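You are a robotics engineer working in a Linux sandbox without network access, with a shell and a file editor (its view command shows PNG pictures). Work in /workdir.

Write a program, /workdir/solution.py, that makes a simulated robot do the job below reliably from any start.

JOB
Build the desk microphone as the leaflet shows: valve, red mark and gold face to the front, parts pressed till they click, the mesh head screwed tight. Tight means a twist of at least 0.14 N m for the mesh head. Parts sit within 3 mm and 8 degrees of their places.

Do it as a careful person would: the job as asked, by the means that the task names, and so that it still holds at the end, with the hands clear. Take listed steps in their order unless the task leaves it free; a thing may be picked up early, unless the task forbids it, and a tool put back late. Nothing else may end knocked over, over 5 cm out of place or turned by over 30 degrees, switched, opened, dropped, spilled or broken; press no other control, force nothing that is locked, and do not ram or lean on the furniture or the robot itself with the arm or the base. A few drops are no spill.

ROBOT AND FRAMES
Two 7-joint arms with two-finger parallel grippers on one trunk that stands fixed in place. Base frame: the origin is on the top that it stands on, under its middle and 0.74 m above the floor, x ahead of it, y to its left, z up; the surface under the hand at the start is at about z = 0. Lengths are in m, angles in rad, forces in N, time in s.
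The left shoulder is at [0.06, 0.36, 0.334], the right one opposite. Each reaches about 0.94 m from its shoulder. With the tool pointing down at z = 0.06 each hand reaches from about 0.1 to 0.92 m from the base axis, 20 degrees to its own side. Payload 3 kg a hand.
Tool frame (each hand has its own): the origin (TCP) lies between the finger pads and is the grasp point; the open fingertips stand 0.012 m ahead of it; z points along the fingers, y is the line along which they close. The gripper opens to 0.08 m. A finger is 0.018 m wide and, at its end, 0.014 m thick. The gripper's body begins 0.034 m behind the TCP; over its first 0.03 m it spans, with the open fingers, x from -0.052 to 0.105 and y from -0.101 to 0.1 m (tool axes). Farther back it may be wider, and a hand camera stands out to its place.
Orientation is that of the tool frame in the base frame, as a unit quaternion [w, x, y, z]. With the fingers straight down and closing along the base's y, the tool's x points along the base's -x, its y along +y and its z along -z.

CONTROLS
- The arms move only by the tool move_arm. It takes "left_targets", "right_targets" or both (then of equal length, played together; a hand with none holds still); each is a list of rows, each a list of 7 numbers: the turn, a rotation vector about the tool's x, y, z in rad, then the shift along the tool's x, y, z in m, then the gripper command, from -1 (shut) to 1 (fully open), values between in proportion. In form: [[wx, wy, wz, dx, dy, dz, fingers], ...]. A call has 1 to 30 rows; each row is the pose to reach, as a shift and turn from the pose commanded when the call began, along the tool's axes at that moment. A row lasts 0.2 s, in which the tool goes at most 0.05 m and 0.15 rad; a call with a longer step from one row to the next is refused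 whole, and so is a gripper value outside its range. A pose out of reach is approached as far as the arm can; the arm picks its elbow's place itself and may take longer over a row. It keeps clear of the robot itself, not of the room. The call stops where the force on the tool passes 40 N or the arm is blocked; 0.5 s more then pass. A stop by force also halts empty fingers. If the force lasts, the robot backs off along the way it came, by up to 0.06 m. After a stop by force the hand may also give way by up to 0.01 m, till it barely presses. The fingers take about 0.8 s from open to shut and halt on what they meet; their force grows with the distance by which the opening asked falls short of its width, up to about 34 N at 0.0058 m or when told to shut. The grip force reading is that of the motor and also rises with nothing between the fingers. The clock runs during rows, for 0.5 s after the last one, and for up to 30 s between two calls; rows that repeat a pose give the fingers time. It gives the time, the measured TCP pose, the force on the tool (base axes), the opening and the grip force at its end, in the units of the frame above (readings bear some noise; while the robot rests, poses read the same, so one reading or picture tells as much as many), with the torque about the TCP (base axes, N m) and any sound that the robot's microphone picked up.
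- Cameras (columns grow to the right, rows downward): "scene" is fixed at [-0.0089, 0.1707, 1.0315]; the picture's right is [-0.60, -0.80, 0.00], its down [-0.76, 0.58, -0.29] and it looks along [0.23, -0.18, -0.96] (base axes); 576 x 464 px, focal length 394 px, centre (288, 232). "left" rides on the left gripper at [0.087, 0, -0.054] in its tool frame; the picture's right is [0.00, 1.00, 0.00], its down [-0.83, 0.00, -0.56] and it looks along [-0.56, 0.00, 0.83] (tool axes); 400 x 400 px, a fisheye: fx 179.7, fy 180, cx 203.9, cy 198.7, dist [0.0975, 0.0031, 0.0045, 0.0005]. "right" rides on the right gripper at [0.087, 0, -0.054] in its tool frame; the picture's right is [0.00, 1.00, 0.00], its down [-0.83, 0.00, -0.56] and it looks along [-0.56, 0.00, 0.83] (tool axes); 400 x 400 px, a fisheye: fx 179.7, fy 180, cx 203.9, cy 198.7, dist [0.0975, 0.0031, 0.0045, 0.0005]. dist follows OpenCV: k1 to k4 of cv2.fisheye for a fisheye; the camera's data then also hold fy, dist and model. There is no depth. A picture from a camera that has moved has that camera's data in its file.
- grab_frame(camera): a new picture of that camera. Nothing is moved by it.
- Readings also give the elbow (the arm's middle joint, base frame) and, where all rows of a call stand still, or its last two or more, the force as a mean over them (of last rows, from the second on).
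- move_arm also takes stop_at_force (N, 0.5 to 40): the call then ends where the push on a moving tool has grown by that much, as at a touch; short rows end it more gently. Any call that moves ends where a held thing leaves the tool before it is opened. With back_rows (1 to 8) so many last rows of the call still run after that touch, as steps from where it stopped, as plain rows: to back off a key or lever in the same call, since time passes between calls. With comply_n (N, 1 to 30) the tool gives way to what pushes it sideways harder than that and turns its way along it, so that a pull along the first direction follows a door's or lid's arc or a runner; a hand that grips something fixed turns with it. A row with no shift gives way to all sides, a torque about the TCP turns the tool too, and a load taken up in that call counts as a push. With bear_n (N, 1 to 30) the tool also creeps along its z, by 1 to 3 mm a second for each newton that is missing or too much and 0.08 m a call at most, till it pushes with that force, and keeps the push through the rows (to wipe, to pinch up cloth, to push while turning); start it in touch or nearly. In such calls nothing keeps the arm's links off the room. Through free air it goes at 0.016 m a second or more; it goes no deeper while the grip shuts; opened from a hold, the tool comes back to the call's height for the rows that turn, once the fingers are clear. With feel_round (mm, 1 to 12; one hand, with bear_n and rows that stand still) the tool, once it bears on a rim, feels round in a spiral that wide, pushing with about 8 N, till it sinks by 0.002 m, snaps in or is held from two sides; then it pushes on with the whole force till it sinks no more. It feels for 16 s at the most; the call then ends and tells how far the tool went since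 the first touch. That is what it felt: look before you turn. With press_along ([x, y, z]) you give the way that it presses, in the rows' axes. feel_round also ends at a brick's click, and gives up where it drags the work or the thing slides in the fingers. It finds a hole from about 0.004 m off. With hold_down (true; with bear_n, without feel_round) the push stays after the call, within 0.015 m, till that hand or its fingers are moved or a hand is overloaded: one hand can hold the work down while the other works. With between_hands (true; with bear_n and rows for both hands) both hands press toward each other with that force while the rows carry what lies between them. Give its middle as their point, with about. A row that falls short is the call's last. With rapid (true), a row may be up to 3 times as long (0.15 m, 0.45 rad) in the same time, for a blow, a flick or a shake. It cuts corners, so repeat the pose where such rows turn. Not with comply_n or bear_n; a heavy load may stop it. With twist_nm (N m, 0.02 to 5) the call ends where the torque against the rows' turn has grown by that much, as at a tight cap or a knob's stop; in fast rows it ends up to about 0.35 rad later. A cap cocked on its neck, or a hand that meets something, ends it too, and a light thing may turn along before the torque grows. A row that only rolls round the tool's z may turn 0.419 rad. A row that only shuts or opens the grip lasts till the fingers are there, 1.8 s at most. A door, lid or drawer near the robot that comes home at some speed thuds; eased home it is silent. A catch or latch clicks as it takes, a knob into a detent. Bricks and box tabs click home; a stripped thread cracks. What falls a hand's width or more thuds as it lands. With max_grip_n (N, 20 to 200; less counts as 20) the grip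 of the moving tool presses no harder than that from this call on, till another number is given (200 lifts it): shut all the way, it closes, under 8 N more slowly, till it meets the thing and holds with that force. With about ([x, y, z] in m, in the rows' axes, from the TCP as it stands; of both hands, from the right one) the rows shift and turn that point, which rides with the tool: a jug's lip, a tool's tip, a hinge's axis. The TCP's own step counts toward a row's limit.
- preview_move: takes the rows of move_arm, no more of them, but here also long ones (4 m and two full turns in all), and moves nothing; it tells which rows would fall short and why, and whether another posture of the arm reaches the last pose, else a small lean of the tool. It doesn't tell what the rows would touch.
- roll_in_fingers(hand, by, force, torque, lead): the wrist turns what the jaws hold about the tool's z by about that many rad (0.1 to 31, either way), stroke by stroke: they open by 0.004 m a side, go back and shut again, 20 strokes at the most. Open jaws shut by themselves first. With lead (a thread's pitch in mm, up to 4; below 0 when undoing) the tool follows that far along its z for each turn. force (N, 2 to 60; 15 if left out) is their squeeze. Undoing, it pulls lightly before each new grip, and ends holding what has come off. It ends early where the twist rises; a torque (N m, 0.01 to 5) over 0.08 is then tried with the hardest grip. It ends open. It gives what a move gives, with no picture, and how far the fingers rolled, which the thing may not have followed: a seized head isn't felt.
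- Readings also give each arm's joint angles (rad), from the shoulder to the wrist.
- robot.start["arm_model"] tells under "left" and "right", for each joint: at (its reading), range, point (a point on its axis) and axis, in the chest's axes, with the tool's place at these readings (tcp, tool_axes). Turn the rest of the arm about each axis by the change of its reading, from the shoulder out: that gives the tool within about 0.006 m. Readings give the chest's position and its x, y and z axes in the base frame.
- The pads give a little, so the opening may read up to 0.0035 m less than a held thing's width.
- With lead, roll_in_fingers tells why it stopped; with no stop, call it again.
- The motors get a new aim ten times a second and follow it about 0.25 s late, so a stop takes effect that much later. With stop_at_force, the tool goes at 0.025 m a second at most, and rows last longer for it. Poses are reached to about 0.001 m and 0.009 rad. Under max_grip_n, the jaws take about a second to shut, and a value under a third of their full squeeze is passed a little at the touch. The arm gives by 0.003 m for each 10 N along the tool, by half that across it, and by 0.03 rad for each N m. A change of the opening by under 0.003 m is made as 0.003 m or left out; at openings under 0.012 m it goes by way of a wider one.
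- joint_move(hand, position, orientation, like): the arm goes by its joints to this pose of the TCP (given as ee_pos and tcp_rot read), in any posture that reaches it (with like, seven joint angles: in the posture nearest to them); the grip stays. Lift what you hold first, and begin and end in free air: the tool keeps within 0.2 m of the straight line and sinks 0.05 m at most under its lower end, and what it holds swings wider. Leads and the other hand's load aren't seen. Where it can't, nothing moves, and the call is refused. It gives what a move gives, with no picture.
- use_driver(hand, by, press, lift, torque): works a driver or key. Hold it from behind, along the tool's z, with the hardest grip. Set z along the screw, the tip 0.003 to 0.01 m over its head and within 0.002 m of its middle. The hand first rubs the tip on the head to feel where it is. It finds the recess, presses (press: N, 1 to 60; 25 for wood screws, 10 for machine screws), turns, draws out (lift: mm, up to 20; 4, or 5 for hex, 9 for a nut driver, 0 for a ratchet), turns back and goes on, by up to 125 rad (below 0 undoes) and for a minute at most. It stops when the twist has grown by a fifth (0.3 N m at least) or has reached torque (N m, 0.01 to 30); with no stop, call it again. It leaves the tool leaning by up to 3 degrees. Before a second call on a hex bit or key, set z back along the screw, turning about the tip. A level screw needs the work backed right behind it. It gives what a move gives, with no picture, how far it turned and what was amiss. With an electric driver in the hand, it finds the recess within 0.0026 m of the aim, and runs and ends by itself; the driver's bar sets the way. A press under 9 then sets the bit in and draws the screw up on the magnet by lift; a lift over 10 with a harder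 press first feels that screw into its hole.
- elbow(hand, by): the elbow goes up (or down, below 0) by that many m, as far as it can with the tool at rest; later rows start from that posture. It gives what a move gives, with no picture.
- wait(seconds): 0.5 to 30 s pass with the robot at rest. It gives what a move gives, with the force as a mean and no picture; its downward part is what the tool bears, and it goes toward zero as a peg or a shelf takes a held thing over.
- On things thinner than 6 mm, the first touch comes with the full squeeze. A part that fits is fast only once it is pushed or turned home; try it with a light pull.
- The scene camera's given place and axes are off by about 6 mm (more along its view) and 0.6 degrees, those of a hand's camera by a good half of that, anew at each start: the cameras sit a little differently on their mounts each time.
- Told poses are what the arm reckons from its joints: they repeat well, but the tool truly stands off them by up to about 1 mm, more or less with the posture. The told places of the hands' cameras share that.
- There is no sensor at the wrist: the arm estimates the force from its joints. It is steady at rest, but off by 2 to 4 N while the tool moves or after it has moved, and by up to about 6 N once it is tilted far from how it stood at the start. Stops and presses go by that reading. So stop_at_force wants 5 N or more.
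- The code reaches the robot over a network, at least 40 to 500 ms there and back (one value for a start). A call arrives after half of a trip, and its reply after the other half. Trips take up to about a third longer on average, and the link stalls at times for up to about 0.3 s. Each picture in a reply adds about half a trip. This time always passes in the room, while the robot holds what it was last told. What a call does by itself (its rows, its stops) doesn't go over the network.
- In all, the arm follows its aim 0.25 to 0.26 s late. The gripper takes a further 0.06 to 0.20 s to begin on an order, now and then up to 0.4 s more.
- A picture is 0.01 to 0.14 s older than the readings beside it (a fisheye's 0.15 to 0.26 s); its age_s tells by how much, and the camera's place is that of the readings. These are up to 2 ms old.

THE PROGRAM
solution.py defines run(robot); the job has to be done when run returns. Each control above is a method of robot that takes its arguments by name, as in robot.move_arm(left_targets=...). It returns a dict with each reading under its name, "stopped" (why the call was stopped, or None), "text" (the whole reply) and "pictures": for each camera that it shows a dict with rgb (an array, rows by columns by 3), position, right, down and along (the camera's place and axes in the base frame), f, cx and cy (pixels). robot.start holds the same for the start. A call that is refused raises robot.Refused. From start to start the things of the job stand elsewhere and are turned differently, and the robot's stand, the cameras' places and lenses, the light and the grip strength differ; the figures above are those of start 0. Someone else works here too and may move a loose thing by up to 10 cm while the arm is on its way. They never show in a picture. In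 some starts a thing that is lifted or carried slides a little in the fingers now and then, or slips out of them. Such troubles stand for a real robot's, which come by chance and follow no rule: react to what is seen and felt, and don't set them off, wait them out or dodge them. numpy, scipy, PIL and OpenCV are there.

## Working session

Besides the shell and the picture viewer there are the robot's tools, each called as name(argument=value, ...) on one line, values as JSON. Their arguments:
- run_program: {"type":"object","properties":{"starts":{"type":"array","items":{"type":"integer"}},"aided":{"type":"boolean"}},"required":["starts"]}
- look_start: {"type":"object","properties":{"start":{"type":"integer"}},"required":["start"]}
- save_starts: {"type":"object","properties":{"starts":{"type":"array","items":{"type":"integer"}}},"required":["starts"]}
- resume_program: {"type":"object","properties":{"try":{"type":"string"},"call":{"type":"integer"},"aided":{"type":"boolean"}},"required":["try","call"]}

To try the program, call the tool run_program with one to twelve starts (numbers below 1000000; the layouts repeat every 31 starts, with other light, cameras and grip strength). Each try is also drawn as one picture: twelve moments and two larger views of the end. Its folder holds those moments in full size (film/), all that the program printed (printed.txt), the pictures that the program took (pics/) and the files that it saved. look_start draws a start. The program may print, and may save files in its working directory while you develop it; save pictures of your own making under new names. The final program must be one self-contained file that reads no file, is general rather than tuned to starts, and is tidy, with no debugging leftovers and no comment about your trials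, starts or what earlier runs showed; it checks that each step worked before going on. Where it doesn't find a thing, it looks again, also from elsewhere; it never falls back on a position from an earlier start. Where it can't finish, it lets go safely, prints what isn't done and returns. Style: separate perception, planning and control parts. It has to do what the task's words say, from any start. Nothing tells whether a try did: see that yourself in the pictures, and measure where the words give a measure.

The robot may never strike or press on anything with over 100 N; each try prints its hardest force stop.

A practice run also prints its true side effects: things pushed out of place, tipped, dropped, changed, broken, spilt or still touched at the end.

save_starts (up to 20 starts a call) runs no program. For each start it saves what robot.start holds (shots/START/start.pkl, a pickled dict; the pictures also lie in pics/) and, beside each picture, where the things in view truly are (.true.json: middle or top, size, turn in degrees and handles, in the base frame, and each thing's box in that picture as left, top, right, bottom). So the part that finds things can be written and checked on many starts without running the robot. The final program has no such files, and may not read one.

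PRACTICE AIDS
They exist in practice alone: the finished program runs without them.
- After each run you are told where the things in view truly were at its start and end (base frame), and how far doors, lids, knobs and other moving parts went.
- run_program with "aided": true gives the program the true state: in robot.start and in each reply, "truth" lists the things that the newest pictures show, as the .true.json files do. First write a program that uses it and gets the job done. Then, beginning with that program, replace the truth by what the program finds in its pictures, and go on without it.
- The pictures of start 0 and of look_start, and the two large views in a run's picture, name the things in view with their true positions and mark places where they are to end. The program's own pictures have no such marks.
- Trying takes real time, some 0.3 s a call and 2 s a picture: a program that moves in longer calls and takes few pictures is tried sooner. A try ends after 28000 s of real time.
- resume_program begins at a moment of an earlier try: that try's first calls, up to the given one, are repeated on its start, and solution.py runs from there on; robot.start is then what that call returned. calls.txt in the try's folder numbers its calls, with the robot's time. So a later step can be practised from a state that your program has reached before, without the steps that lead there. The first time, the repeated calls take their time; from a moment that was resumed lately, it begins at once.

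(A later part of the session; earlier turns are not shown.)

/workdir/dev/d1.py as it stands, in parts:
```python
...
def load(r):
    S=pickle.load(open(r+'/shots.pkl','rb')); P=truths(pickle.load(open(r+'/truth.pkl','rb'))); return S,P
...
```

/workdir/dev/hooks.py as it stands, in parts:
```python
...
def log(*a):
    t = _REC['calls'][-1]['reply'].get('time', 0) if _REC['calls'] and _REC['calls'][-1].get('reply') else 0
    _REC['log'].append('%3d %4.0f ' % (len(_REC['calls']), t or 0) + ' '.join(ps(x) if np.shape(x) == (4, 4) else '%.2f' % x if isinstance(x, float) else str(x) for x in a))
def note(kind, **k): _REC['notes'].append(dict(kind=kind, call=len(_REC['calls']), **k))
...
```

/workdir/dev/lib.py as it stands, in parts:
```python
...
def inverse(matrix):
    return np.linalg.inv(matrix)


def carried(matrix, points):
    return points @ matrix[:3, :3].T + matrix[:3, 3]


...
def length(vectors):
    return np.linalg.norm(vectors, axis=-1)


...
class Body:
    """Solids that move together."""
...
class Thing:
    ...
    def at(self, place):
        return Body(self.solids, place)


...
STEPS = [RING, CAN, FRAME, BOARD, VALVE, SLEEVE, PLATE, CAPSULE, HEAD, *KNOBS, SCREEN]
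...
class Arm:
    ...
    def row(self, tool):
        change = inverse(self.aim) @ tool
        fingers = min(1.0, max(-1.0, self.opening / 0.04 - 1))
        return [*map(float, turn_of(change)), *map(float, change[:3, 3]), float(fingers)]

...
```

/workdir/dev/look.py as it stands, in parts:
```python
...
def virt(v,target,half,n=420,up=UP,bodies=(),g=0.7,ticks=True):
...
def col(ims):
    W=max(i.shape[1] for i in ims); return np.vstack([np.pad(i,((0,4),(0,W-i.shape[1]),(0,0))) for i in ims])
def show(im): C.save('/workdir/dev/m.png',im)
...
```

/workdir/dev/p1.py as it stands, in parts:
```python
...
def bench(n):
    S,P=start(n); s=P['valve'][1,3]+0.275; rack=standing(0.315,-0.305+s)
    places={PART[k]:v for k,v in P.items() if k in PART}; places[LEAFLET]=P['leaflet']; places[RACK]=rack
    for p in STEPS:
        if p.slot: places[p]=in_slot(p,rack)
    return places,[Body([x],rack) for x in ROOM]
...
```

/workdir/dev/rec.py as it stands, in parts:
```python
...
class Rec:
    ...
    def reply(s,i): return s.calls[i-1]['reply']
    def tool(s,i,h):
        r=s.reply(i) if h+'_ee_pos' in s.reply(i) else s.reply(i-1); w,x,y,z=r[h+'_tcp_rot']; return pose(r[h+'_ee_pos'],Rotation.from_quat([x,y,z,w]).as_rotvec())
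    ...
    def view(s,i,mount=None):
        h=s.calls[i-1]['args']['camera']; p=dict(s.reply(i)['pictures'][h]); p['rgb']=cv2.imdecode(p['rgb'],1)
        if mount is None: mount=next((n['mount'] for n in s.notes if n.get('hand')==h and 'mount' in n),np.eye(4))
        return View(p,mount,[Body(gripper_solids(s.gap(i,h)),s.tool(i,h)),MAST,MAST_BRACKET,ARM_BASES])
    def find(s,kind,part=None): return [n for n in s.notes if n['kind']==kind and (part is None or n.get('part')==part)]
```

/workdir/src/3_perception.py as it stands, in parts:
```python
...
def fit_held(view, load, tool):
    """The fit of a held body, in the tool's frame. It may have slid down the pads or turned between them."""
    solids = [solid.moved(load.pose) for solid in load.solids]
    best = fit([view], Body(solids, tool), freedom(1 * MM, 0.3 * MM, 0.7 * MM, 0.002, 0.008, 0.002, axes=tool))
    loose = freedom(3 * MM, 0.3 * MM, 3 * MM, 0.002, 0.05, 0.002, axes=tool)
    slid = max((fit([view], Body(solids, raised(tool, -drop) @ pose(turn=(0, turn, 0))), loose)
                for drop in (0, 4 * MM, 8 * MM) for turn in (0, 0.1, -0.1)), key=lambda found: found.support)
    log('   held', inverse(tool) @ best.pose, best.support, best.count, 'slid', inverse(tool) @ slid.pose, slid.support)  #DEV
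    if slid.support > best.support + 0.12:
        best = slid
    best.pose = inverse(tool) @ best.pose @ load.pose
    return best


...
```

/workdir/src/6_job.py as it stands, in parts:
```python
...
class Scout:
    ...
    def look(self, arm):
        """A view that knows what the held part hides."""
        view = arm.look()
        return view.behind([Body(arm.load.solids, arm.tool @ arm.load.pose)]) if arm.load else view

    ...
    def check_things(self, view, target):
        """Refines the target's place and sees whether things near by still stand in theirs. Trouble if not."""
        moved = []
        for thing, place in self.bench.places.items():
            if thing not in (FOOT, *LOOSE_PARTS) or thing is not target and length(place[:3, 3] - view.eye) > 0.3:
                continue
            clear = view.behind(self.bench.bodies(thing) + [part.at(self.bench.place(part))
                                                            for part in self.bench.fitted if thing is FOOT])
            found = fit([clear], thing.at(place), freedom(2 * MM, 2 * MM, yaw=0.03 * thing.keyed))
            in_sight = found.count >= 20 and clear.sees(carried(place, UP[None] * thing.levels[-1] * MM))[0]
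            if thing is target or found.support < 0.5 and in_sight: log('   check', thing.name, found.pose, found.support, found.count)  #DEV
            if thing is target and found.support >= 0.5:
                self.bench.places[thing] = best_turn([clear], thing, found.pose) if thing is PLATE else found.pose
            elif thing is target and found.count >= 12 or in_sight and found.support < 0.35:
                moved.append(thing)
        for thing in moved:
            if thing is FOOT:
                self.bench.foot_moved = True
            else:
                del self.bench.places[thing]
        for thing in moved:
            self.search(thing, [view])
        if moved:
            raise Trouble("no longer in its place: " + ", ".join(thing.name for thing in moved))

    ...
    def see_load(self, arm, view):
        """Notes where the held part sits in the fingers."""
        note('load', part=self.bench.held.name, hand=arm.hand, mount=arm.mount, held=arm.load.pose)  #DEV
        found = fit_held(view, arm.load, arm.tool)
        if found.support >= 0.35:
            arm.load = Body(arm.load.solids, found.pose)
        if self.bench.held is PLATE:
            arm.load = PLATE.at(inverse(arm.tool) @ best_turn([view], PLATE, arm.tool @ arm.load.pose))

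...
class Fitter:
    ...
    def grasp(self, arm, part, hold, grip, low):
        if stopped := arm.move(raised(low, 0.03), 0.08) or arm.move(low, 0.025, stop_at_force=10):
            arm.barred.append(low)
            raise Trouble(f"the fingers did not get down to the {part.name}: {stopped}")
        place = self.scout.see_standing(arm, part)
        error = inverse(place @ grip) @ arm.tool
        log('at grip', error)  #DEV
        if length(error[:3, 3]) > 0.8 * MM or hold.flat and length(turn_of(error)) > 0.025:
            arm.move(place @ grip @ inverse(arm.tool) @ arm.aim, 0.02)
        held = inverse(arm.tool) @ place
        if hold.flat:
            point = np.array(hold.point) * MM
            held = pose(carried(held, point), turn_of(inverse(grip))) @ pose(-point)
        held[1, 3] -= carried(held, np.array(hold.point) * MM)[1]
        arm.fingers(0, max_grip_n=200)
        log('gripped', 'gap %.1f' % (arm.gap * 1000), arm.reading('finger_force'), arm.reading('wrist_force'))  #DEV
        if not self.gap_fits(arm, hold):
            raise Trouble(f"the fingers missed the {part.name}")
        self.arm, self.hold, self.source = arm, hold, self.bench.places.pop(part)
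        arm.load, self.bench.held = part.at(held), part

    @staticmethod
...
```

```bash
cd /workdir; cat dev/rec.py dev/hooks.py dev/look.py dev/r.py | head -220; cut -c1-175 runs/044_start87/log.txt | sed 's/  */ /g; s/stop: stopped in row/STOP/; s/the force on the tool changed.*//' | grep -n -e '-----' -e TROUBLE
```

```text
"loads a recorded run"
from look import *
class Rec:
    def __init__(s,run):
        s.R=pickle.load(open(f'/workdir/runs/{run}/rec.pkl','rb')); s.calls=s.R['calls']; s.notes=s.R['notes']
    def reply(s,i): return s.calls[i-1]['reply']
    def tool(s,i,h):
        r=s.reply(i) if h+'_ee_pos' in s.reply(i) else s.reply(i-1); w,x,y,z=r[h+'_tcp_rot']; return pose(r[h+'_ee_pos'],Rotation.from_quat([x,y,z,w]).as_rotvec())
    def gap(s,i,h): return (s.reply(i) if h+'_ee_pos' in s.reply(i) else s.reply(i-1))[h+'_finger_gap']
    def view(s,i,mount=None):
        h=s.calls[i-1]['args']['camera']; p=dict(s.reply(i)['pictures'][h]); p['rgb']=cv2.imdecode(p['rgb'],1)
        if mount is None: mount=next((n['mount'] for n in s.notes if n.get('hand')==h and 'mount' in n),np.eye(4))
        return View(p,mount,[Body(gripper_solids(s.gap(i,h)),s.tool(i,h)),MAST,MAST_BRACKET,ARM_BASES])
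    def find(s,kind,part=None): return [n for n in s.notes if n['kind']==kind and (part is None or n.get('part')==part)]


# ---- development only: recorder and log
import pickle as _pickle, time as _time, traceback as _tb
_REC = dict(calls=[], notes=[], log=[]); _TRUTH = {}
def ps(T): return '%s %s' % ((T[:3, 3] * 1000).round(1), np.degrees(turn_of(T)).round(1))
def log(*a):
    t = _REC['calls'][-1]['reply'].get('time', 0) if _REC['calls'] and _REC['calls'][-1].get('reply') else 0
    _REC['log'].append('%3d %4.0f ' % (len(_REC['calls']), t or 0) + ' '.join(ps(x) if np.shape(x) == (4, 4) else '%.2f' % x if isinstance(x, float) else str(x) for x in a))
def note(kind, **k): _REC['notes'].append(dict(kind=kind, call=len(_REC['calls']), **k))
def truth_of(rig, *names):
    return ' '.join('%s %s/%.0f/%s' % (t['name'][-5:], t['yaw'], t['foot_top_z'][0] * 1000, t.get('tilt')) for t in rig.readings.get('truth') or () if t['name'] in names)
def _pack(reply):
    r = dict(reply); r['pictures'] = {c: {**p, 'rgb': cv2.imencode('.png', np.asarray(p['rgb']))[1]} for c, p in (r.get('pictures') or {}).items()}
    return r
class _Proxy:
    def __init__(s, robot): s._r = robot; s.start = robot.start; s.Refused = robot.Refused; _REC['start'] = _pack(robot.start)
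    def __getattr__(s, name):
        def call(**a):
            e = dict(name=name, args=a); _REC['calls'].append(e)
            try: r = getattr(s._r, name)(**a)
            except s.Refused as x:
                e['refused'] = str(x); log('REFUSED', name, x); raise
            e['reply'] = _pack(r)
            extra = [l[:150] for l in r['text'].split('\n') if l.startswith(('heard', 'the ', 'fingers rolled'))]
            if r.get('stopped'): extra.append('stop: ' + r['stopped'][:90])
            if extra: log('   ~', name, *extra)
            return r
        return call
_run = run
def run(robot):
    np.set_printoptions(precision=3, suppress=True, linewidth=170); t = _time.time()
    try: _run(_Proxy(robot))
    except Exception:
        log(_tb.format_exc()); print(_tb.format_exc()[-600:])
    finally:
        log('real %.0f s, cpu %.0f s' % (_time.time() - t, _time.process_time()))
        _pickle.dump(_REC, open('rec.pkl', 'wb')); open('log.txt', 'w').write('\n'.join(_REC['log']) + '\n')
from exp import *
import cam as C
def virt(v,target,half,n=420,up=UP,bodies=(),g=0.7,ticks=True):
    "perspective view from the camera toward target; plane through target, scale in mm"
    target=np.array(target,float); d=unit(target-v.eye); L=length(target-v.eye); r=unit(np.cross(d,up)); dn=np.cross(d,r); s=2*half/n
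    j,i=np.meshgrid(np.arange(n)-(n-1)/2,np.arange(n)-(n-1)/2)
    im=sample(v.rgb,v.project(target+j[...,None]*r*s+i[...,None]*dn*s),cv2.INTER_CUBIC); im=np.clip(np.maximum(im,0)**g*265,0,255).astype(np.uint8)
    for b in bodies:
        P=carried(b.pose,v.outline(b,2.5)[0]) if isinstance(b,Body) else np.atleast_2d(b)
        q=P-v.eye; q=q*(L/(q@d))[:,None]; uv=np.stack([q@r,q@dn],1)/s+(n-1)/2
        for p in uv: cv2.circle(im,tuple((p*16).astype(int)),16,(255,0,0),-1,cv2.LINE_AA,4)
    return im
def ortho(v,o,ex,ey,w,h,k=8,g=0.7):
    "picture warped on a plane; o origin (m), ex, ey unit axes, w=(lo,hi), h=(lo,hi) in mm; ey up"
    X,Y=np.meshgrid(np.arange(w[0]*k,w[1]*k)/k,np.arange(h[1]*k,h[0]*k,-1)/k)
    im=sample(v.rgb,v.project(np.array(o)+X[...,None]*np.array(ex)*MM+Y[...,None]*np.array(ey)*MM),cv2.INTER_CUBIC); im=np.clip(np.maximum(im,0)**g*265,0,255).astype(np.uint8)
    for x in range(-(-w[0]//5)*5,w[1],5):
        u=int((x-w[0])*k); cv2.line(im,(u,0),(u,8),(255,0,0),1); cv2.putText(im,str(x),(u-8,20),0,0.36,(255,0,0),1)
        for y in range(-(-h[0]//5)*5,h[1],5): cv2.circle(im,(u,int((h[1]-y)*k)),1,(255,0,0),-1)
    for y in range(-(-h[0]//5)*5,h[1],5):
        u=int((h[1]-y)*k); cv2.line(im,(0,u),(8,u),(255,0,0),1); cv2.putText(im,str(y),(10,u+4),0,0.36,(255,0,0),1)
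    return im
def side(v,T,w,h,k=8,g=0.7):
    "vertical plane through the axis of pose T, facing the camera"
    ex=unit(np.cross(T[:3,3]-v.eye,T[:3,2])); return ortho(v,T[:3,3],ex,T[:3,2],w,h,k,g)
def row(ims):
    H=max(i.shape[0] for i in ims); return np.hstack([np.pad(i,((0,H-i.shape[0]),(0,4),(0,0))) for i in ims])
def col(ims):
    W=max(i.shape[1] for i in ims); return np.vstack([np.pad(i,((0,4),(0,W-i.shape[1]),(0,0))) for i in ims])
def show(im): C.save('/workdir/dev/m.png',im)
def run_views(run,cal,T):
    S=pickle.load(open(f'/workdir/runs/{run}/shots.pkl','rb')); M={}
    for h,idx in cal.items(): M[h]=calibrate(S,idx,T).mount
    return S,[views_of(S,[i],M.get(s['hand'],np.eye(4)))[0] for i,s in enumerate(S)],M
"r.py RUN a b : prints recorded calls a..b"
import sys,pickle,numpy as np
np.set_printoptions(precision=4,suppress=True,linewidth=170)
R=pickle.load(open(f'/workdir/runs/{sys.argv[1]}/rec.pkl','rb'))
for i in range(int(sys.argv[2]),int(sys.argv[3])+1):
    c=R['calls'][i-1]; a=dict(c['args']); 
    for k in list(a):
        if k.endswith('targets'): a[k]=(len(a[k]),np.array(a[k][-1]).round(4))
    r=c.get('reply',{}); h='left' if 'left' in str(c['args']) else 'right'
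    print(i,c['name'],a,c.get('refused',''))
    if c['name']!='grab_frame': print('     ',r.get('time'),r.get(h+'_ee_pos'),r.get(h+'_wrist_force'),r.get(h+'_finger_gap'),r.get(h+'_joint angles'),[l for l in r.get('text','').split('\n') if not l.startswith(('left_','right_','time','chest'))])
1: 0 0 ----- find the parts
18: 50 0 ----- fit the damper ring
46:102 0 ----- fit the transformer can
64:133 0 ----- fit the frame
95:191 0 ----- fit the green board
105:208 0 TROUBLE no longer in its place: left knob
112:217 0 TROUBLE no longer in its place: left knob
130:243 0 ----- fit the glass valve
188:338 450 TROUBLE the glass valve does not go in
205:355 473 TROUBLE the glass valve does not click
222:372 495 TROUBLE the glass valve does not click
239:391 519 TROUBLE the glass valve does not click
256:408 541 TROUBLE the glass valve does not click
273:427 565 TROUBLE the glass valve does not click
```

```bash
cd /workdir; L(){ cut -c1-175 runs/$1/log.txt | sed 's/  */ /g; s/stop: stopped in row/STOP/; s/the force on the tool changed.*//'; }; L 044_start87 | sed -n '95,150p;186,206p'; cat dev/exp.py | head -40
```

```text
191 0 ----- fit the green board
191 0 plan green board left cost 2.70 pitch 0 [ 1.2 0.6 -0. 1.7 0. 0.8 -0.4] slack 4
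198 0 racked [ 314.8 -258.7 8. ] [ 0. 3.2 -0.3] 0.82 39
202 0 racked [ 314.6 -258.6 8. ] [ 0. 3.3 -0.3] 0.72 53
202 0 at grip [-0.3 0.2 0.1] [-0. -0. 0.1]
203 282 gripped gap 1.1 36.00 [0.1, -0.8, 1.8]
208 0 held [-0.2 0.5 0.2] [-0. -0. 0.] 0.83 27 slid [-2.2 0.4 1.2] [-0. -0.4 0. ] 0.80
208 0 check foot [264.2 -92.9 0. ] [0. 0. 5.8] 0.91 87
208 0 check left knob [295.7 60.6 0. ] [0. 0. 0.] 0.32 30
208 0 search left knob [296.4 64. 0. ] [0. 0. 0.] 0.40 0.27
208 0 TROUBLE no longer in its place: left knob
211 0 search left knob [127.6 282.2 0. ] [0. 0. 0.] 0.32 0.25
214 0 search left knob [295.2 61.7 0. ] [0. 0. 0.] 0.64 0.58
217 0 held [-0.1 0. -0. ] [-0. -0. 0.] 0.83 27 slid [-0.7 -0.1 1.9] [ 0. -5.3 -0. ] 0.84
217 0 check foot [264. -92.6 0. ] [0. 0. 5.7] 0.92 82
217 0 check left knob [296.2 63.5 0. ] [0. 0. 0.] 0.34 30
217 0 search left knob [296.5 64.5 0. ] [0. 0. 0.] 0.43 0.28
217 0 TROUBLE no longer in its place: left knob
220 0 search left knob [123.7 285.1 0. ] [0. 0. 0.] 0.41 0.26
223 0 search left knob [294.3 61.5 0. ] [0. 0. 0.] 0.70 0.59
225 0 REFUSED joint_move it found no way there; nothing moved
231 0 held [ 0.1 -0.1 0. ] [ 0. 0. -0.] 0.84 27 slid [ 0.3 -0.1 -0.1] [ 0. 0.5 -0. ] 0.85
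231 0 check foot [264.3 -93.2 0. ] [0. 0. 5.7] 0.94 82
231 0 check left knob [296.2 63.6 0. ] [0. 0. 0.] 0.40 30
231 0 base frame [ 0.2 -0.1 0. ] [0. 0. 0.] 0.77 130
234 0 held [ 0.1 -0.2 -0.1] [ 0. 0. -0.] 0.78 27 slid [ 1.3 -0.2 0.5] [ 0. -4.5 -0. ] 0.81
234 0 check foot [264.3 -92.8 0. ] [0. 0. 5.7] 0.94 83
234 0 check left knob [295.5 61. 0. ] [0. 0. 0.] 0.47 31
234 0 base frame [ 0.2 -0.1 0. ] [0. 0. 0.] 0.61 133
235 327 before [-0. -0.4 -0. ] [-0. 0.2 -0.1]
237 333 ~ move_arm STOP 7 (left hand): 
237 333 touch 0.6 [0.5, -0.4, 1.5] [0.148 0.125]
238 335 bear 11 0.4 [-0.8, 1.8, 10.5] [ 0.448 -0.175]
239 336 bear 15 0.4 [0.4, 0.1, 14.9] [ 0.348 -0.275]
243 0 after [ 0. -0. -0.] [ 0. 0. -0.] 0.31 8
243 0 ----- fit the glass valve
243 0 plan glass valve left cost 3.58 pitch 0 [ 1.2 0.8 -0. 1.4 0. 0.9 0.4] slack 4
247 0 racked [ 314.4 -323.3 15. ] [-0. -0. -0.3] 0.65 49
251 0 racked [ 313.7 -322.8 15. ] [-0. -0. -0.3] 0.70 68
251 0 at grip [-1. 0.3 -0.1] [0. 0.1 0.2]
253 356 gripped gap 17.5 36.60 [0.9, -2.4, 0.8]
259 0 held [-0.2 0.2 -0. ] [-0. -0. -0.] 0.48 39 slid [-0.9 0.1 2.5] [-0. -5.8 -0. ] 0.65
259 0 check foot [263.6 -92.9 0. ] [0. 0. 5.6] 0.89 83
259 0 base frame [0.7 0.1 0. ] [0. 0. 0.] 0.87 84
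262 0 held [-0.2 0.1 0.1] [-0. -0. -0.] 0.56 36 slid [0.3 0.1 1.6] [-0. -5.3 -0. ] 0.65
262 0 check foot [264.2 -93.1 0. ] [0. 0. 5.7] 0.94 80
262 0 base frame [-0.2 0.1 0. ] [0. 0. 0.] 0.57 72
264 368 before [0.2 0.4 0.2] [ 0.2 -0.1 0. ]
266 370 ~ move_arm STOP 5 (left hand): 
266 370 touch 4.5 [0.7, 0.2, 1.4] [ 0.292 -0.517]
267 371 borne 4.4 [-0.6, 2.2, 8.5] [ 0.392 -0.617]
271 376 ~ move_arm STOP 3 (left hand): 
271 376 touch 4.3 [-1.5, 1.3, 4.0] [0.592 0.583]
272 377 borne 4.3 [-3.3, 0.4, 9.1] [0.692 0.683]
276 382 ~ move_arm STOP 4 (left hand): 
276 382 touch 4.6 [-0.6, -1.6, 1.3] [-0.308 1.283]
336 448 touch 3.9 [1.4, -0.4, 1.0] [2.292 0.983]
337 449 borne 3.8 [1.7, 1.8, 9.8] [2.292 0.783]
338 450 TROUBLE the glass valve does not go in
341 0 held [0. 0.2 0.4] [-0. -0. -0.] 0.54 38 slid [-1. 0.2 1.5] [-0. -0.3 -0. ] 0.67
341 0 check foot [264.1 -93.1 0. ] [0. 0. 5.7] 0.94 80
341 0 base frame [0.3 0.1 0. ] [0. 0. 0.] 0.76 88
344 0 held [-0.2 -0. -0.1] [-0. -0. 0.] 0.66 39 slid [-0.3 -0. 0. ] [0. 0.1 0. ] 0.66
344 0 check foot [264.3 -93. 0. ] [0. 0. 5.6] 0.94 77
344 0 base frame [0.2 0.1 0. ] [0. 0. 0.] 0.56 69
345 457 before [-0.1 0.3 0. ] [ 0.1 -0.2 -0.1]
347 459 ~ move_arm STOP 6 (left hand): 
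347 459 touch 2.4 [1.5, 0.1, 2.7] [0.187 0.106]
348 461 bear 11 2.3 [0.2, 2.6, 10.1] [ 0.387 -0.094]
349 463 bear 15 2.3 [1.5, 3.8, 14.6] [ 0.287 -0.194]
350 464 bear 18 2.3 [0.7, 1.8, 16.4] [ 0.387 -0.094]
351 466 bear 21 2.2 [-0.3, 3.6, 21.2] [ 0.487 -0.194]
352 468 bear 24 2.0 [-0.8, 1.4, 23.5] [ 1.287 -0.294]
353 469 bear 27 1.8 [1.9, 2.3, 24.7] [ 1.987 -0.194]
354 471 bear 30 1.3 [3.6, 0.6, 28.9] [2.487 0.206]
355 473 TROUBLE the glass valve does not click
358 0 held [ 0.6 -0.1 0. ] [0. 0.1 0. ] 0.67 38 slid [-1.4 -0.1 0.5] [0. 4.6 0. ] 0.67
"helpers for experiments"
import sys, pickle, time, os
sys.path.insert(0,'/workdir/dev')
from lib import *
np.set_printoptions(precision=4,suppress=True,linewidth=170)
SHORT={'microphone foot':'foot','damper ring':'ring','green amplifier board':'board','body sleeve':'sleeve','transformer can':'can','microphone frame':'frame','glass valve':'valve','head plate':'plate','gold capsule':'capsule','mesh head':'head','cream knob':'knob','pop screen':'screen','microphone leaflet':'leaflet'}
def truths(lst):
    out={}
    for t in lst:
        n=SHORT.get(t['name'])
        if not n: continue
        if n=='knob': n='knob2' if 'knob1' in out else 'knob1'
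        out[n]=standing(t['centre'][0],t['centre'][1],math.radians(t['yaw']+90),t['foot_top_z'][0])
    if 'board' in out and abs(out['board'][0,3]-0.32)<0.004: out['board'][0,3]-=0.004
    return out
HULL=dict(foot=[Block(0,0,0,28,125,152),Round(12,0,28,50,10),Block(-47,0,28,44,16,16),Round(-40,54,28,44,6),Round(-40,-54,28,44,6),Round(38,54,28,37,6)],
 ring=[Round(0,0,0,10,25)],can=[Round(0,0,0,32,15)],frame=[Round(0,0,0,22,27),Block(8,0,22,82,8,46)],board=[Block(0,0,0,56,8,40)],valve=[Round(0,0,0,46,9.5)],
 sleeve=[Round(0,0,0,70,27)],plate=[Round(0,0,0,21,27)],capsule=[Block(0,0,0,49,12,32)],head=[Round(0,0,0,63,27)],knob1=[Round(0,0,0,17,11)],knob2=[Round(0,0,0,17,11)],
 screen=[Block(0,0,0,102,10,10),Block(0,0,102,172,10,70)],
 leaflet=[Block(0,0,0,300,6,420,frame=pose((-0.0965,0,0),(0,math.radians(28),0))),Block(70,0,0,265,50,420)])
PART=dict(foot=FOOT,ring=RING,can=CAN,frame=FRAME,board=BOARD,valve=VALVE,sleeve=SLEEVE,plate=PLATE,capsule=CAPSULE,head=HEAD,knob1=KNOBS[0],knob2=KNOBS[1],screen=SCREEN)
HULL['leaflet']=LEAFLET.solids
HULL.update({k:v.solids for k,v in PART.items()})
def room(P):
    s=P['valve'][1,3]+0.275 if 'valve' in P else 0
    return [Body([b],standing(0,s)) for b in[Block(315,-305,0,20,48,260),Block(400,-760,0,1500,1500,200),Block(830,0,0,1500,200,2000),Round(255,443,0,70,68),Block(300,650,0,200,400,200),Block(600,620,0,270,300,300)]]
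CAM=pose((0.087,0,-0.054)); CAM[:3,:3]=np.array([[0,1,0],[-0.829,0,-0.559],[-0.559,0,0.829]]).T
def look_pose(target,dist,heading,tilt,ahead=math.radians(15)):
    "camera looks along heading, tilt from straight down; target 'ahead' off the tool z"
    d=np.array([math.cos(heading)*math.sin(tilt),math.sin(heading)*math.sin(tilt),-math.cos(tilt)])
    T=tool_pose((0,0,0),heading,tilt-ahead); T[:3,3]=np.array(target)-d*dist-T[:3,:3]@CAM[:3,3]; return T
class Dev(Rig):
    def __init__(s,robot,P):
        super().__init__(robot); s.P=P; s.room=room(P); s.shots=[]; s.calls=0; s.done=[]; s.load={h:None for h in HANDS}
    def call(s,control,**a):
        r=super().call(control,**a); s.calls+=1
        if r.get('stopped'): print('  stop:',r['stopped'][:75] if 'commanded' in r['stopped'] else r['stopped'])
        return r
    def space(s,h,skip=(),gap=None):
        obs=s.room+[Body(HULL[n],T) for n,T in s.P.items() if n not in skip]
```

```bash
cd /workdir/dev; cat > t1.py <<'E'
from rec import *
r=Rec('044_start64')
for i in range(128,150):
    rep=r.reply(i) if 'reply' in r.calls[i-1] else {}
    t=[x for x in rep.get('truth') or () if 'board' in x['name']]
    if t:
        h='left' if 'left' in str(r.calls[i-1]['args']) else 'right'
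        print(i,r.calls[i-1]['name'],t[0], r.tool(i,h)[:3,3])
ims=[]
for run,part in (('044_start64','green board'),('044_start87','glass valve'),('044_start87','green board')):
    r=Rec(run); rowi=[]
    for n in r.find('load',part)[:2]:
        i=n['call']; v=r.view(i); T=r.tool(i,n['hand']); P=[p for p in STEPS if p.name==part][0]
        rowi.append(virt(v,carried(T,(0,0,0.015)),0.05,330,up=-T[:3,2],bodies=[P.at(T@n['held'])]))
    rowi.append(cv2.resize((v.rgb*255).astype(np.uint8),(330,330)))
    ims.append(row(rowi))
show(col(ims))
E
python t1.py
```

```text
128 wait {'name': 'green amplifier board', 'centre': [0.32, -0.21, 0.036], 'size': [0.04, 0.008, 0.056], 'yaw': -90.0, 'tilt': 3, 'foot_top_z': [0.008, 0.064]} [ 0.5136 -0.4113  0.6633]
129 grab_frame {'name': 'green amplifier board', 'centre': [0.32, -0.21, 0.036], 'size': [0.04, 0.008, 0.056], 'yaw': -90.0, 'tilt': 3, 'foot_top_z': [0.008, 0.064]} [ 0.249  -0.0686  0.1463]
130 move_arm {'name': 'green amplifier board', 'centre': [0.32, -0.21, 0.036], 'size': [0.04, 0.008, 0.056], 'yaw': -90.0, 'tilt': 3, 'foot_top_z': [0.008, 0.064]} [ 0.249  -0.0686  0.1463]
131 joint_move {'name': 'green amplifier board', 'centre': [0.32, -0.21, 0.036], 'size': [0.04, 0.008, 0.056], 'yaw': -90.0, 'tilt': 3, 'foot_top_z': [0.008, 0.064]} [ 0.3174 -0.2134  0.1108]
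132 wait {'name': 'green amplifier board', 'centre': [0.32, -0.21, 0.036], 'size': [0.04, 0.008, 0.056], 'yaw': -90.0, 'tilt': 3, 'foot_top_z': [0.008, 0.064]} [ 0.5136 -0.4114  0.6633]
133 grab_frame {'name': 'green amplifier board', 'centre': [0.32, -0.21, 0.036], 'size': [0.04, 0.008, 0.056], 'yaw': -90.0, 'tilt': 3, 'foot_top_z': [0.008, 0.064]} [ 0.3174 -0.2134  0.1111]
134 move_arm {'name': 'green amplifier board', 'centre': [0.32, -0.21, 0.036], 'size': [0.04, 0.008, 0.056], 'yaw': -90.0, 'tilt': 3, 'foot_top_z': [0.008, 0.064]} [ 0.3166 -0.2135  0.0909]
135 move_arm {'name': 'green amplifier board', 'centre': [0.32, -0.21, 0.036], 'size': [0.04, 0.008, 0.056], 'yaw': -90.0, 'tilt': 3, 'foot_top_z': [0.008, 0.064]} [ 0.3166 -0.2136  0.0614]
136 wait {'name': 'green amplifier board', 'centre': [0.32, -0.21, 0.036], 'size': [0.04, 0.008, 0.056], 'yaw': -90.0, 'tilt': 3, 'foot_top_z': [0.008, 0.064]} [ 0.5136 -0.4114  0.6633]
137 grab_frame {'name': 'green amplifier board', 'centre': [0.32, -0.21, 0.036], 'size': [0.04, 0.008, 0.056], 'yaw': -90.0, 'tilt': 3, 'foot_top_z': [0.008, 0.064]} [ 0.3165 -0.2136  0.0615]
138 move_arm {'name': 'green amplifier board', 'centre': [0.319, -0.21, 0.037], 'size': [0.04, 0.008, 0.056], 'yaw': -90.0, 'tilt': 1, 'foot_top_z': [0.009, 0.065]} [ 0.3155 -0.2138  0.0606]
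139 move_arm {'name': 'green amplifier board', 'centre': [0.32, -0.209, 0.057], 'size': [0.04, 0.008, 0.056], 'yaw': -90.0, 'tilt': 0, 'foot_top_z': [0.029, 0.085]} [ 0.3169 -0.2131  0.0806]
140 move_arm {'name': 'green amplifier board', 'centre': [0.32, -0.21, 0.087], 'size': [0.04, 0.008, 0.056], 'yaw': -90.0, 'tilt': 0, 'foot_top_z': [0.059, 0.115]} [ 0.3164 -0.2134  0.1107]
141 joint_move {'name': 'green amplifier board', 'centre': [0.252, -0.071, 0.175], 'size': [0.04, 0.008, 0.056], 'yaw': -112.0, 'tilt': 0, 'foot_top_z': [0.147, 0.203]} [ 0.2479 -0.0729  0.1995]
142 wait {'name': 'green amplifier board', 'centre': [0.252, -0.071, 0.175], 'size': [0.04, 0.008, 0.056], 'yaw': -112.0, 'tilt': 0, 'foot_top_z': [0.147, 0.203]} [ 0.5136 -0.4114  0.6633]
143 grab_frame {'name': 'green amplifier board', 'centre': [0.252, -0.071, 0.175], 'size': [0.04, 0.008, 0.056], 'yaw': -112.0, 'tilt': 0, 'foot_top_z': [0.147, 0.203]} [ 0.2479 -0.0731  0.1995]
144 move_arm {'name': 'green amplifier board', 'centre': [0.253, -0.071, 0.162], 'size': [0.04, 0.008, 0.056], 'yaw': -112.0, 'tilt': 6, 'foot_top_z': [0.132, 0.192]} [ 0.2497 -0.0714  0.1864]
145 wait {'name': 'green amplifier board', 'centre': [0.253, -0.071, 0.162], 'size': [0.04, 0.008, 0.056], 'yaw': -112.0, 'tilt': 6, 'foot_top_z': [0.132, 0.192]} [ 0.5136 -0.4114  0.6633]
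146 grab_frame {'name': 'green amplifier board', 'centre': [0.253, -0.071, 0.162], 'size': [0.04, 0.008, 0.056], 'yaw': -112.0, 'tilt': 6, 'foot_top_z': [0.132, 0.192]} [ 0.2496 -0.0713  0.1863]
147 move_arm {'name': 'green amplifier board', 'centre': [0.254, -0.069, 0.17], 'size': [0.04, 0.008, 0.056], 'yaw': -112.0, 'tilt': 1, 'foot_top_z': [0.142, 0.198]} [ 0.2497 -0.0711  0.1942]
148 move_arm {'name': 'green amplifier board', 'centre': [0.254, -0.069, 0.169], 'size': [0.04, 0.008, 0.056], 'yaw': -112.0, 'tilt': 1, 'foot_top_z': [0.141, 0.197]} [ 0.2494 -0.0713  0.1931]
149 move_arm {'name': 'green amplifier board', 'centre': [0.254, -0.069, 0.148], 'size': [0.04, 0.008, 0.056], 'yaw': -112.0, 'tilt': 1, 'foot_top_z': [0.12, 0.176]} [ 0.2491 -0.0714  0.1721]
```

View /workdir/dev/m.png

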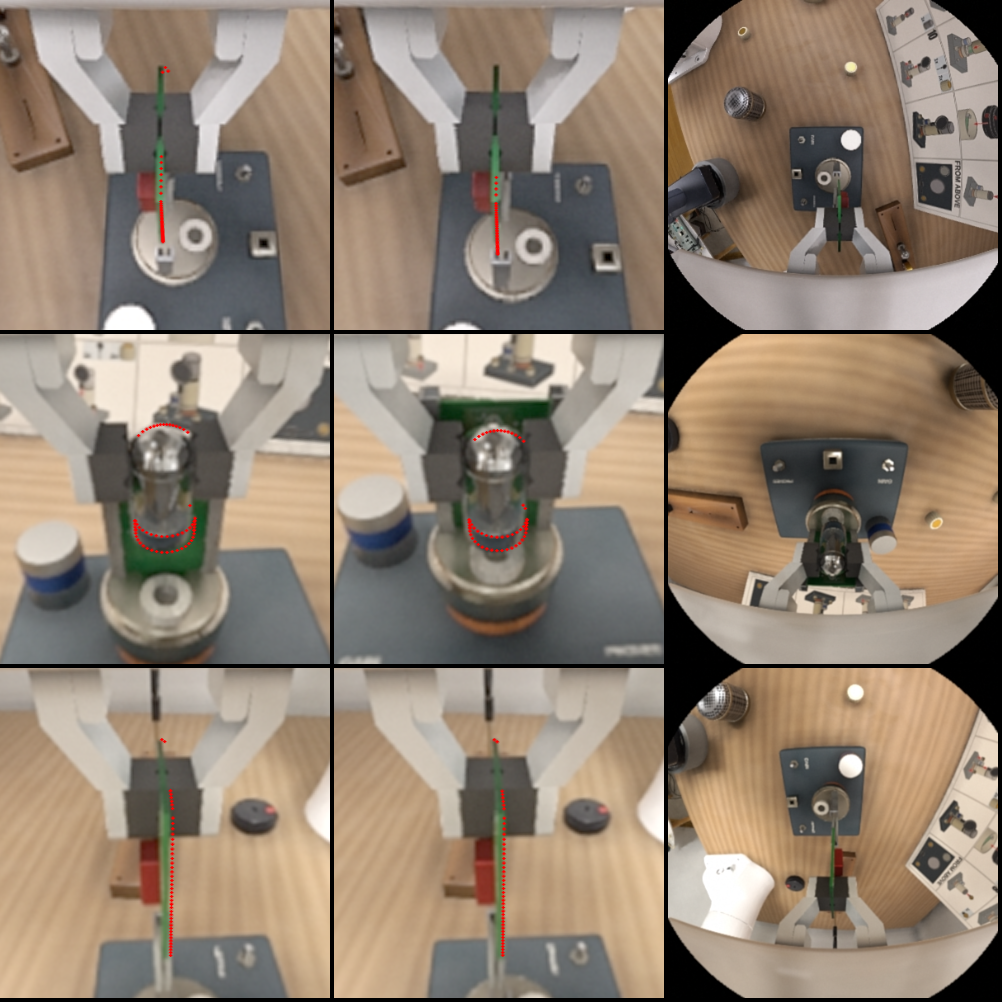

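```bash
cd /workdir; nproc; free -g | head -2; python - <<'E'
import re
p='src/3_perception.py'; s=open(p).read()
s=s.replace("""    if slid.support > best.support + 0.12:
        best = slid
""","")
open(p,'w').write(s)
p='src/6_job.py'; s=open(p).read()
s=s.replace("""            elif thing is target and found.count >= 12 or in_sight and found.support < 0.35:""","""            elif thing is target and found.count >= 12 or in_sight and found.support < 0.2:""")
s=s.replace("""        found = fit_held(view, arm.load, arm.tool)
        if found.support >= 0.35:
            arm.load = Body(arm.load.solids, found.pose)
""","""        log('   TRUE SLIDE', true_slide(arm, self.bench.held))  #DEV
        found = fit_held(view, arm.gripped, arm.tool)
        if found.support >= 0.35:
            arm.load = Body(arm.load.solids, found.pose)
""")
s=s.replace("""        arm.load, self.bench.held = part.at(held), part
""","""        arm.load = arm.gripped = part.at(held)
        self.bench.held = part
        arm.look(); note('gripped', part=part.name, hand=arm.hand, mount=arm.mount, held=held); true_slide(arm, part, True)  #DEV
""")
open(p,'w').write(s)
p='dev/hooks.py'; s=open(p).read()
s=s.replace("def _pack(","""def true_slide(arm, part, first=False):
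    key = {'green board': 'board', 'left knob': 'knob', 'right knob': 'knob'}.get(part.name, part.name)
    ts = [t for t in arm.rig.readings.get('truth') or () if t['name'].endswith(key)]
    if not ts: return None
    t = min(ts, key=lambda t: length(np.array(t['centre']) - arm.tool[:3, 3]))
    p = carried(inverse(arm.tool), np.array(t['centre'])) * 1000
    if first: _TRUTH['p'] = p
    return '%s tilt %s' % ((p - _TRUTH.get('p', p)).round(1), t.get('tilt'))
def _pack(""")
open(p,'w').write(s)
E
python dev/build.py dev; cat dev/build.py
```

```text
2
               total        used        free      shared  buff/cache   available
Mem:               3           0           3           0           0           3
1956 lines
"build.py [dev|final]: dev/lib.py always; solution.py with or without the development lines"
import glob, sys
text = "\n\n".join(open(f).read().strip("\n") + "\n" for f in sorted(glob.glob('/workdir/src/*.py')))
open('/workdir/dev/lib.py', 'w').write(text + open('/workdir/dev/hooks.py').read())
final = "".join(l for l in text.splitlines(True) if not l.rstrip().endswith("#DEV"))
if sys.argv[1:] == ['final']:
    open('/workdir/solution.py', 'w').write(final)
elif sys.argv[1:] == ['dev']:
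    open('/workdir/solution.py', 'w').write(text + open('/workdir/dev/hooks.py').read())
print(final.count("\n"), "lines")
```

run_program(starts=[100,101,102,103,104,105], aided=true)

```text
start 100: the program ran to its end; ended at 1066 s after 672 calls; force stops 0; side effects: none; picture: runs/045_start100/film.png
truly, at the start (base frame, m): microphone foot middle [0.276, -0.063, 0.025], turned -93.0 degrees; damper ring middle [0.239, 0.115, 0.005], turned -123.0 degrees; green amplifier board middle [0.32, -0.21, 0.036], turned -90.0 degrees; body sleeve middle [0.135, 0.189, 0.035], turned -70.0 degrees; transformer can middle [0.414, 0.014, 0.016], turned -112.0 degrees; microphone frame middle [0.104, -0.08, 0.041], turned -111.0 degrees; glass valve middle [0.315, -0.275, 0.038], turned -90.0 degrees; head plate middle [0.23, -0.19, 0.011], turned -78.0 degrees; gold capsule middle [0.315, -0.33, 0.037], turned -90.0 degrees; mesh head middle [0.346, 0.086, 0.032], turned -61.0 degrees; cream knob middle [0.265, 0.194, 0.009], turned -79.0 degrees; cream knob middle [0.407, 0.151, 0.009], turned -81.0 degrees; pop screen middle [0.315, -0.405, 0.091], turned -90.0 degrees; microphone leaflet middle [0.576, -0.055, 0.133], turned -83.0 degrees
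truly, at the end (base frame, m): microphone foot middle [0.276, -0.063, 0.025], turned -93.0 degrees; damper ring middle [0.288, -0.064, 0.033], turned -126.0 degrees; body sleeve middle [0.288, -0.064, 0.091], turned -104.0 degrees; transformer can middle [0.317, -0.011, 0.045], turned -86.0 degrees; microphone frame middle [0.288, -0.064, 0.079], turned -93.0 degrees; head plate middle [0.288, -0.064, 0.131], turned -100.0 degrees; mesh head middle [0.288, -0.064, 0.167], turned -35.0 degrees; cream knob middle [0.239, -0.007, 0.039], turned -82.0 degrees; cream knob middle [0.234, -0.115, 0.039], turned -127.0 degrees; pop screen middle [0.229, -0.061, 0.115], turned -93.0 degrees
Trying again: no longer in its place: mesh head.
The microphone is built.

start 101: the program ran to its end; ended at 593 s after 399 calls; force stops 0; side effects: none; picture: runs/045_start101/film.png
truly, at the start (base frame, m): microphone foot middle [0.306, -0.024, 0.025], turned -96.0 degrees; damper ring middle [0.15, 0.031, 0.005], turned -88.0 degrees; green amplifier board middle [0.32, -0.16, 0.036], turned -90.0 degrees; body sleeve middle [0.346, 0.339, 0.035], turned -76.0 degrees; transformer can middle [0.319, 0.102, 0.016], turned -63.0 degrees; microphone frame middle [0.098, -0.083, 0.041], turned -83.0 degrees; glass valve middle [0.315, -0.225, 0.038], turned -90.0 degrees; head plate middle [0.126, -0.238, 0.011], turned -125.0 degrees; gold capsule middle [0.315, -0.28, 0.037], turned -90.0 degrees; mesh head middle [0.205, 0.225, 0.032], turned -109.0 degrees; cream knob middle [0.327, 0.215, 0.009], turned -73.0 degrees; cream knob middle [0.402, 0.279, 0.009], turned -90.0 degrees; pop screen middle [0.315, -0.355, 0.091], turned -90.0 degrees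; microphone leaflet middle [0.563, 0.172, 0.133], turned -100.0 degrees
truly, at the end (base frame, m): microphone foot middle [0.306, -0.024, 0.025], turned -96.0 degrees; damper ring middle [0.318, -0.025, 0.033], turned -124.0 degrees; green amplifier board middle [0.327, -0.027, 0.089], turned -96.0 degrees; body sleeve middle [0.408, 0.274, 0.035], turned -69.0 degrees; transformer can middle [0.349, 0.026, 0.045], turned -116.0 degrees; microphone frame middle [0.318, -0.026, 0.079], turned -96.0 degrees; glass valve middle [0.306, -0.024, 0.085], turned -65.0 degrees; head plate middle [0.126, -0.238, 0.011], turned -125.0 degrees; gold capsule middle [0.315, -0.28, 0.037], turned -90.0 degrees; mesh head middle [0.205, 0.225, 0.032], turned -109.0 degrees; cream knob middle [0.327, 0.215, 0.009], turned -73.0 degrees; pop screen middle [0.315, -0.355, 0.091], turned -90.0 degrees
Trying again: no longer in its place: transformer can.
Trying again: no longer in its place: transformer can.
Trying again: the right arm did not get through: stopped (right hand): the held thing left the tool; the commanded pose is now the measured one.
Trying again: the body sleeve is not to be seen.
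Trying again: the body sleeve is not to be seen.
Trying again: neither hand can get at the body sleeve.
Trying again: neither hand can get at the body sleeve.
Stopped: neither hand can get at the body sleeve. Not done: fit the body sleeve, fit the head plate, fit the gold capsule, fit the mesh head, screw the mesh head tight, fit the left knob, fit the right knob, fit the pop screen.

start 102: the program ran to its end; ended at 537 s after 399 calls; force stops 0; side effects: none; picture: runs/045_start102/film.png
truly, at the start (base frame, m): microphone foot middle [0.248, -0.082, 0.025], turned -92.0 degrees; damper ring middle [0.221, 0.07, 0.005], turned -89.0 degrees; green amplifier board middle [0.32, -0.21, 0.036], turned -90.0 degrees; body sleeve middle [0.332, 0.309, 0.035], turned -115.0 degrees; transformer can middle [0.285, 0.079, 0.016], turned -106.0 degrees; microphone frame middle [0.128, -0.164, 0.041], turned -103.0 degrees; glass valve middle [0.315, -0.275, 0.038], turned -90.0 degrees; head plate middle [0.252, -0.234, 0.011], turned -62.0 degrees; gold capsule middle [0.315, -0.33, 0.037], turned -90.0 degrees; mesh head middle [0.144, 0.108, 0.032], turned -118.0 degrees; cream knob middle [0.297, 0.129, 0.009], turned -79.0 degrees; pop screen middle [0.315, -0.405, 0.091], turned -90.0 degrees; microphone leaflet middle [0.563, 0.107, 0.133], turned -86.0 degrees
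truly, at the end (base frame, m): microphone foot middle [0.248, -0.082, 0.025], turned -92.0 degrees; damper ring middle [0.26, -0.082, 0.033], turned -61.0 degrees; body sleeve middle [0.26, -0.082, 0.091], turned -133.0 degrees; transformer can middle [0.287, -0.029, 0.045], turned -107.0 degrees; microphone frame middle [0.26, -0.082, 0.079], turned -91.0 degrees; head plate middle [0.259, -0.082, 0.132], turned -88.0 degrees; mesh head middle [0.259, -0.082, 0.172], turned 28.0 degrees; cream knob middle [0.297, 0.129, 0.009], turned -79.0 degrees; cream knob middle [0.243, 0.221, 0.009], turned -117.0 degrees; pop screen middle [0.315, -0.405, 0.091], turned -90.0 degrees
Stopped: the head plate came unlatched. Not done: screw the mesh head tight, fit the left knob, fit the right knob, fit the pop screen.

start 103: the program ran to its end; ended at 853 s after 687 calls; force stops 0; side effects: none; picture: runs/045_start103/film.png
truly, at the start (base frame, m): microphone foot middle [0.297, -0.06, 0.025], turned -105.0 degrees; damper ring middle [0.122, 0.039, 0.005], turned -118.0 degrees; green amplifier board middle [0.32, -0.21, 0.036], turned -90.0 degrees; body sleeve middle [0.137, 0.142, 0.035], turned -86.0 degrees; transformer can middle [0.386, 0.083, 0.016], turned -96.0 degrees; microphone frame middle [0.19, -0.214, 0.041], turned -88.0 degrees; glass valve middle [0.315, -0.275, 0.038], turned -90.0 degrees; head plate middle [0.206, -0.296, 0.011], turned -87.0 degrees; gold capsule middle [0.315, -0.33, 0.037], turned -90.0 degrees; mesh head middle [0.234, 0.216, 0.032], turned -104.0 degrees; cream knob middle [0.408, 0.129, 0.009], turned -83.0 degrees; cream knob middle [0.332, 0.241, 0.009], turned -61.0 degrees; pop screen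 middle [0.315, -0.405, 0.091], turned -90.0 degrees; microphone leaflet middle [0.571, -0.024, 0.133], turned -84.0 degrees
truly, at the end (base frame, m): microphone foot middle [0.297, -0.06, 0.025], turned -105.0 degrees; damper ring middle [0.309, -0.063, 0.033], turned -133.0 degrees; body sleeve middle [0.309, -0.063, 0.091], turned -131.0 degrees; transformer can middle [0.348, -0.018, 0.045], turned -111.0 degrees; microphone frame middle [0.309, -0.063, 0.079], turned -105.0 degrees; head plate middle [0.309, -0.064, 0.131], turned -111.0 degrees; mesh head middle [0.309, -0.064, 0.167], turned -117.0 degrees; cream knob middle [0.245, -0.102, 0.039], turned -38.0 degrees; cream knob middle [0.272, 0.002, 0.039], turned -60.0 degrees; pop screen middle [0.252, -0.048, 0.115], turned -105.0 degrees
The microphone is built.

start 104: the program ran to its end; ended at 890 s after 575 calls; force stops 0; side effects: none; picture: runs/045_start104/film.png
truly, at the start (base frame, m): microphone foot middle [0.263, -0.068, 0.025], turned -99.0 degrees; damper ring middle [0.132, 0.043, 0.005], turned -106.0 degrees; green amplifier board middle [0.32, -0.21, 0.036], turned -90.0 degrees; body sleeve middle [0.191, 0.297, 0.035], turned -92.0 degrees; transformer can middle [0.315, 0.104, 0.016], turned -101.0 degrees; microphone frame middle [0.241, -0.208, 0.041], turned -113.0 degrees; glass valve middle [0.315, -0.275, 0.038], turned -90.0 degrees; head plate middle [0.121, -0.225, 0.011], turned -122.0 degrees; gold capsule middle [0.315, -0.33, 0.037], turned -90.0 degrees; mesh head middle [0.211, 0.195, 0.032], turned -102.0 degrees; cream knob middle [0.218, 0.067, 0.009], turned -114.0 degrees; cream knob middle [0.297, 0.213, 0.009],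 turned -109.0 degrees; pop screen middle [0.315, -0.405, 0.091], turned -90.0 degrees; microphone leaflet middle [0.517, 0.046, 0.133], turned -76.0 degrees
truly, at the end (base frame, m): microphone foot middle [0.263, -0.069, 0.025], turned -99.0 degrees; damper ring middle [0.275, -0.07, 0.033], turned -145.0 degrees; body sleeve middle [0.275, -0.071, 0.091], turned -27.0 degrees; transformer can middle [0.309, -0.021, 0.045], turned -110.0 degrees; microphone frame middle [0.275, -0.07, 0.079], turned -99.0 degrees; head plate middle [0.275, -0.071, 0.132], turned -107.0 degrees; mesh head middle [0.275, -0.071, 0.172], turned 122.0 degrees; cream knob middle [0.218, 0.067, 0.009], turned -114.0 degrees; cream knob middle [0.297, 0.213, 0.009], turned -109.0 degrees; pop screen middle [0.315, -0.405, 0.091], turned -90.0 degrees
Trying again: the frame is not to be seen.
Trying again: the glass valve is not in the rack.
Trying again: the glass valve is not in the rack.
Stopped: the head plate came unlatched. Not done: screw the mesh head tight, fit the left knob, fit the right knob, fit the pop screen.

start 105: the program ran to its end; ended at 688 s after 466 calls; force stops 0; side effects: none; picture: runs/045_start105/film.png
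truly, at the start (base frame, m): microphone foot middle [0.301, -0.067, 0.025], turned -102.0 degrees; damper ring middle [0.15, 0.082, 0.005], turned -89.0 degrees; green amplifier board middle [0.32, -0.21, 0.036], turned -90.0 degrees; body sleeve middle [0.325, 0.308, 0.035], turned -54.0 degrees; transformer can middle [0.183, -0.01, 0.016], turned -58.0 degrees; microphone frame middle [0.208, -0.219, 0.041], turned -68.0 degrees; glass valve middle [0.315, -0.275, 0.038], turned -90.0 degrees; head plate middle [0.227, -0.344, 0.011], turned -109.0 degrees; gold capsule middle [0.315, -0.33, 0.037], turned -90.0 degrees; mesh head middle [0.2, 0.172, 0.032], turned -71.0 degrees; cream knob middle [0.306, 0.134, 0.009], turned -89.0 degrees; cream knob middle [0.304, 0.226, 0.009], turned -114.0 degrees; pop screen middle [0.315, -0.405, 0.091], turned -90.0 degrees; microphone leaflet middle [0.535, -0.115, 0.133], turned -89.0 degrees
truly, at the end (base frame, m): microphone foot middle [0.342, -0.011, 0.025], turned -103.0 degrees; damper ring middle [0.354, -0.014, 0.033], turned -131.0 degrees; body sleeve middle [0.354, -0.013, 0.091], turned -84.0 degrees; transformer can middle [0.391, 0.034, 0.045], turned -10.0 degrees; microphone frame middle [0.354, -0.013, 0.079], turned -102.0 degrees; head plate middle [0.354, -0.012, 0.131], turned -106.0 degrees; mesh head middle [0.353, -0.012, 0.17], turned 81.0 degrees; cream knob middle [0.306, 0.134, 0.009], turned -89.0 degrees; cream knob middle [0.304, 0.226, 0.009], turned -114.0 degrees; pop screen middle [0.315, -0.405, 0.091], turned -90.0 degrees
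Trying again: no longer in its place: foot.
Stopped: the head plate came unlatched. Not done: screw the mesh head tight, fit the left knob, fit the right knob, fit the pop screen.
```

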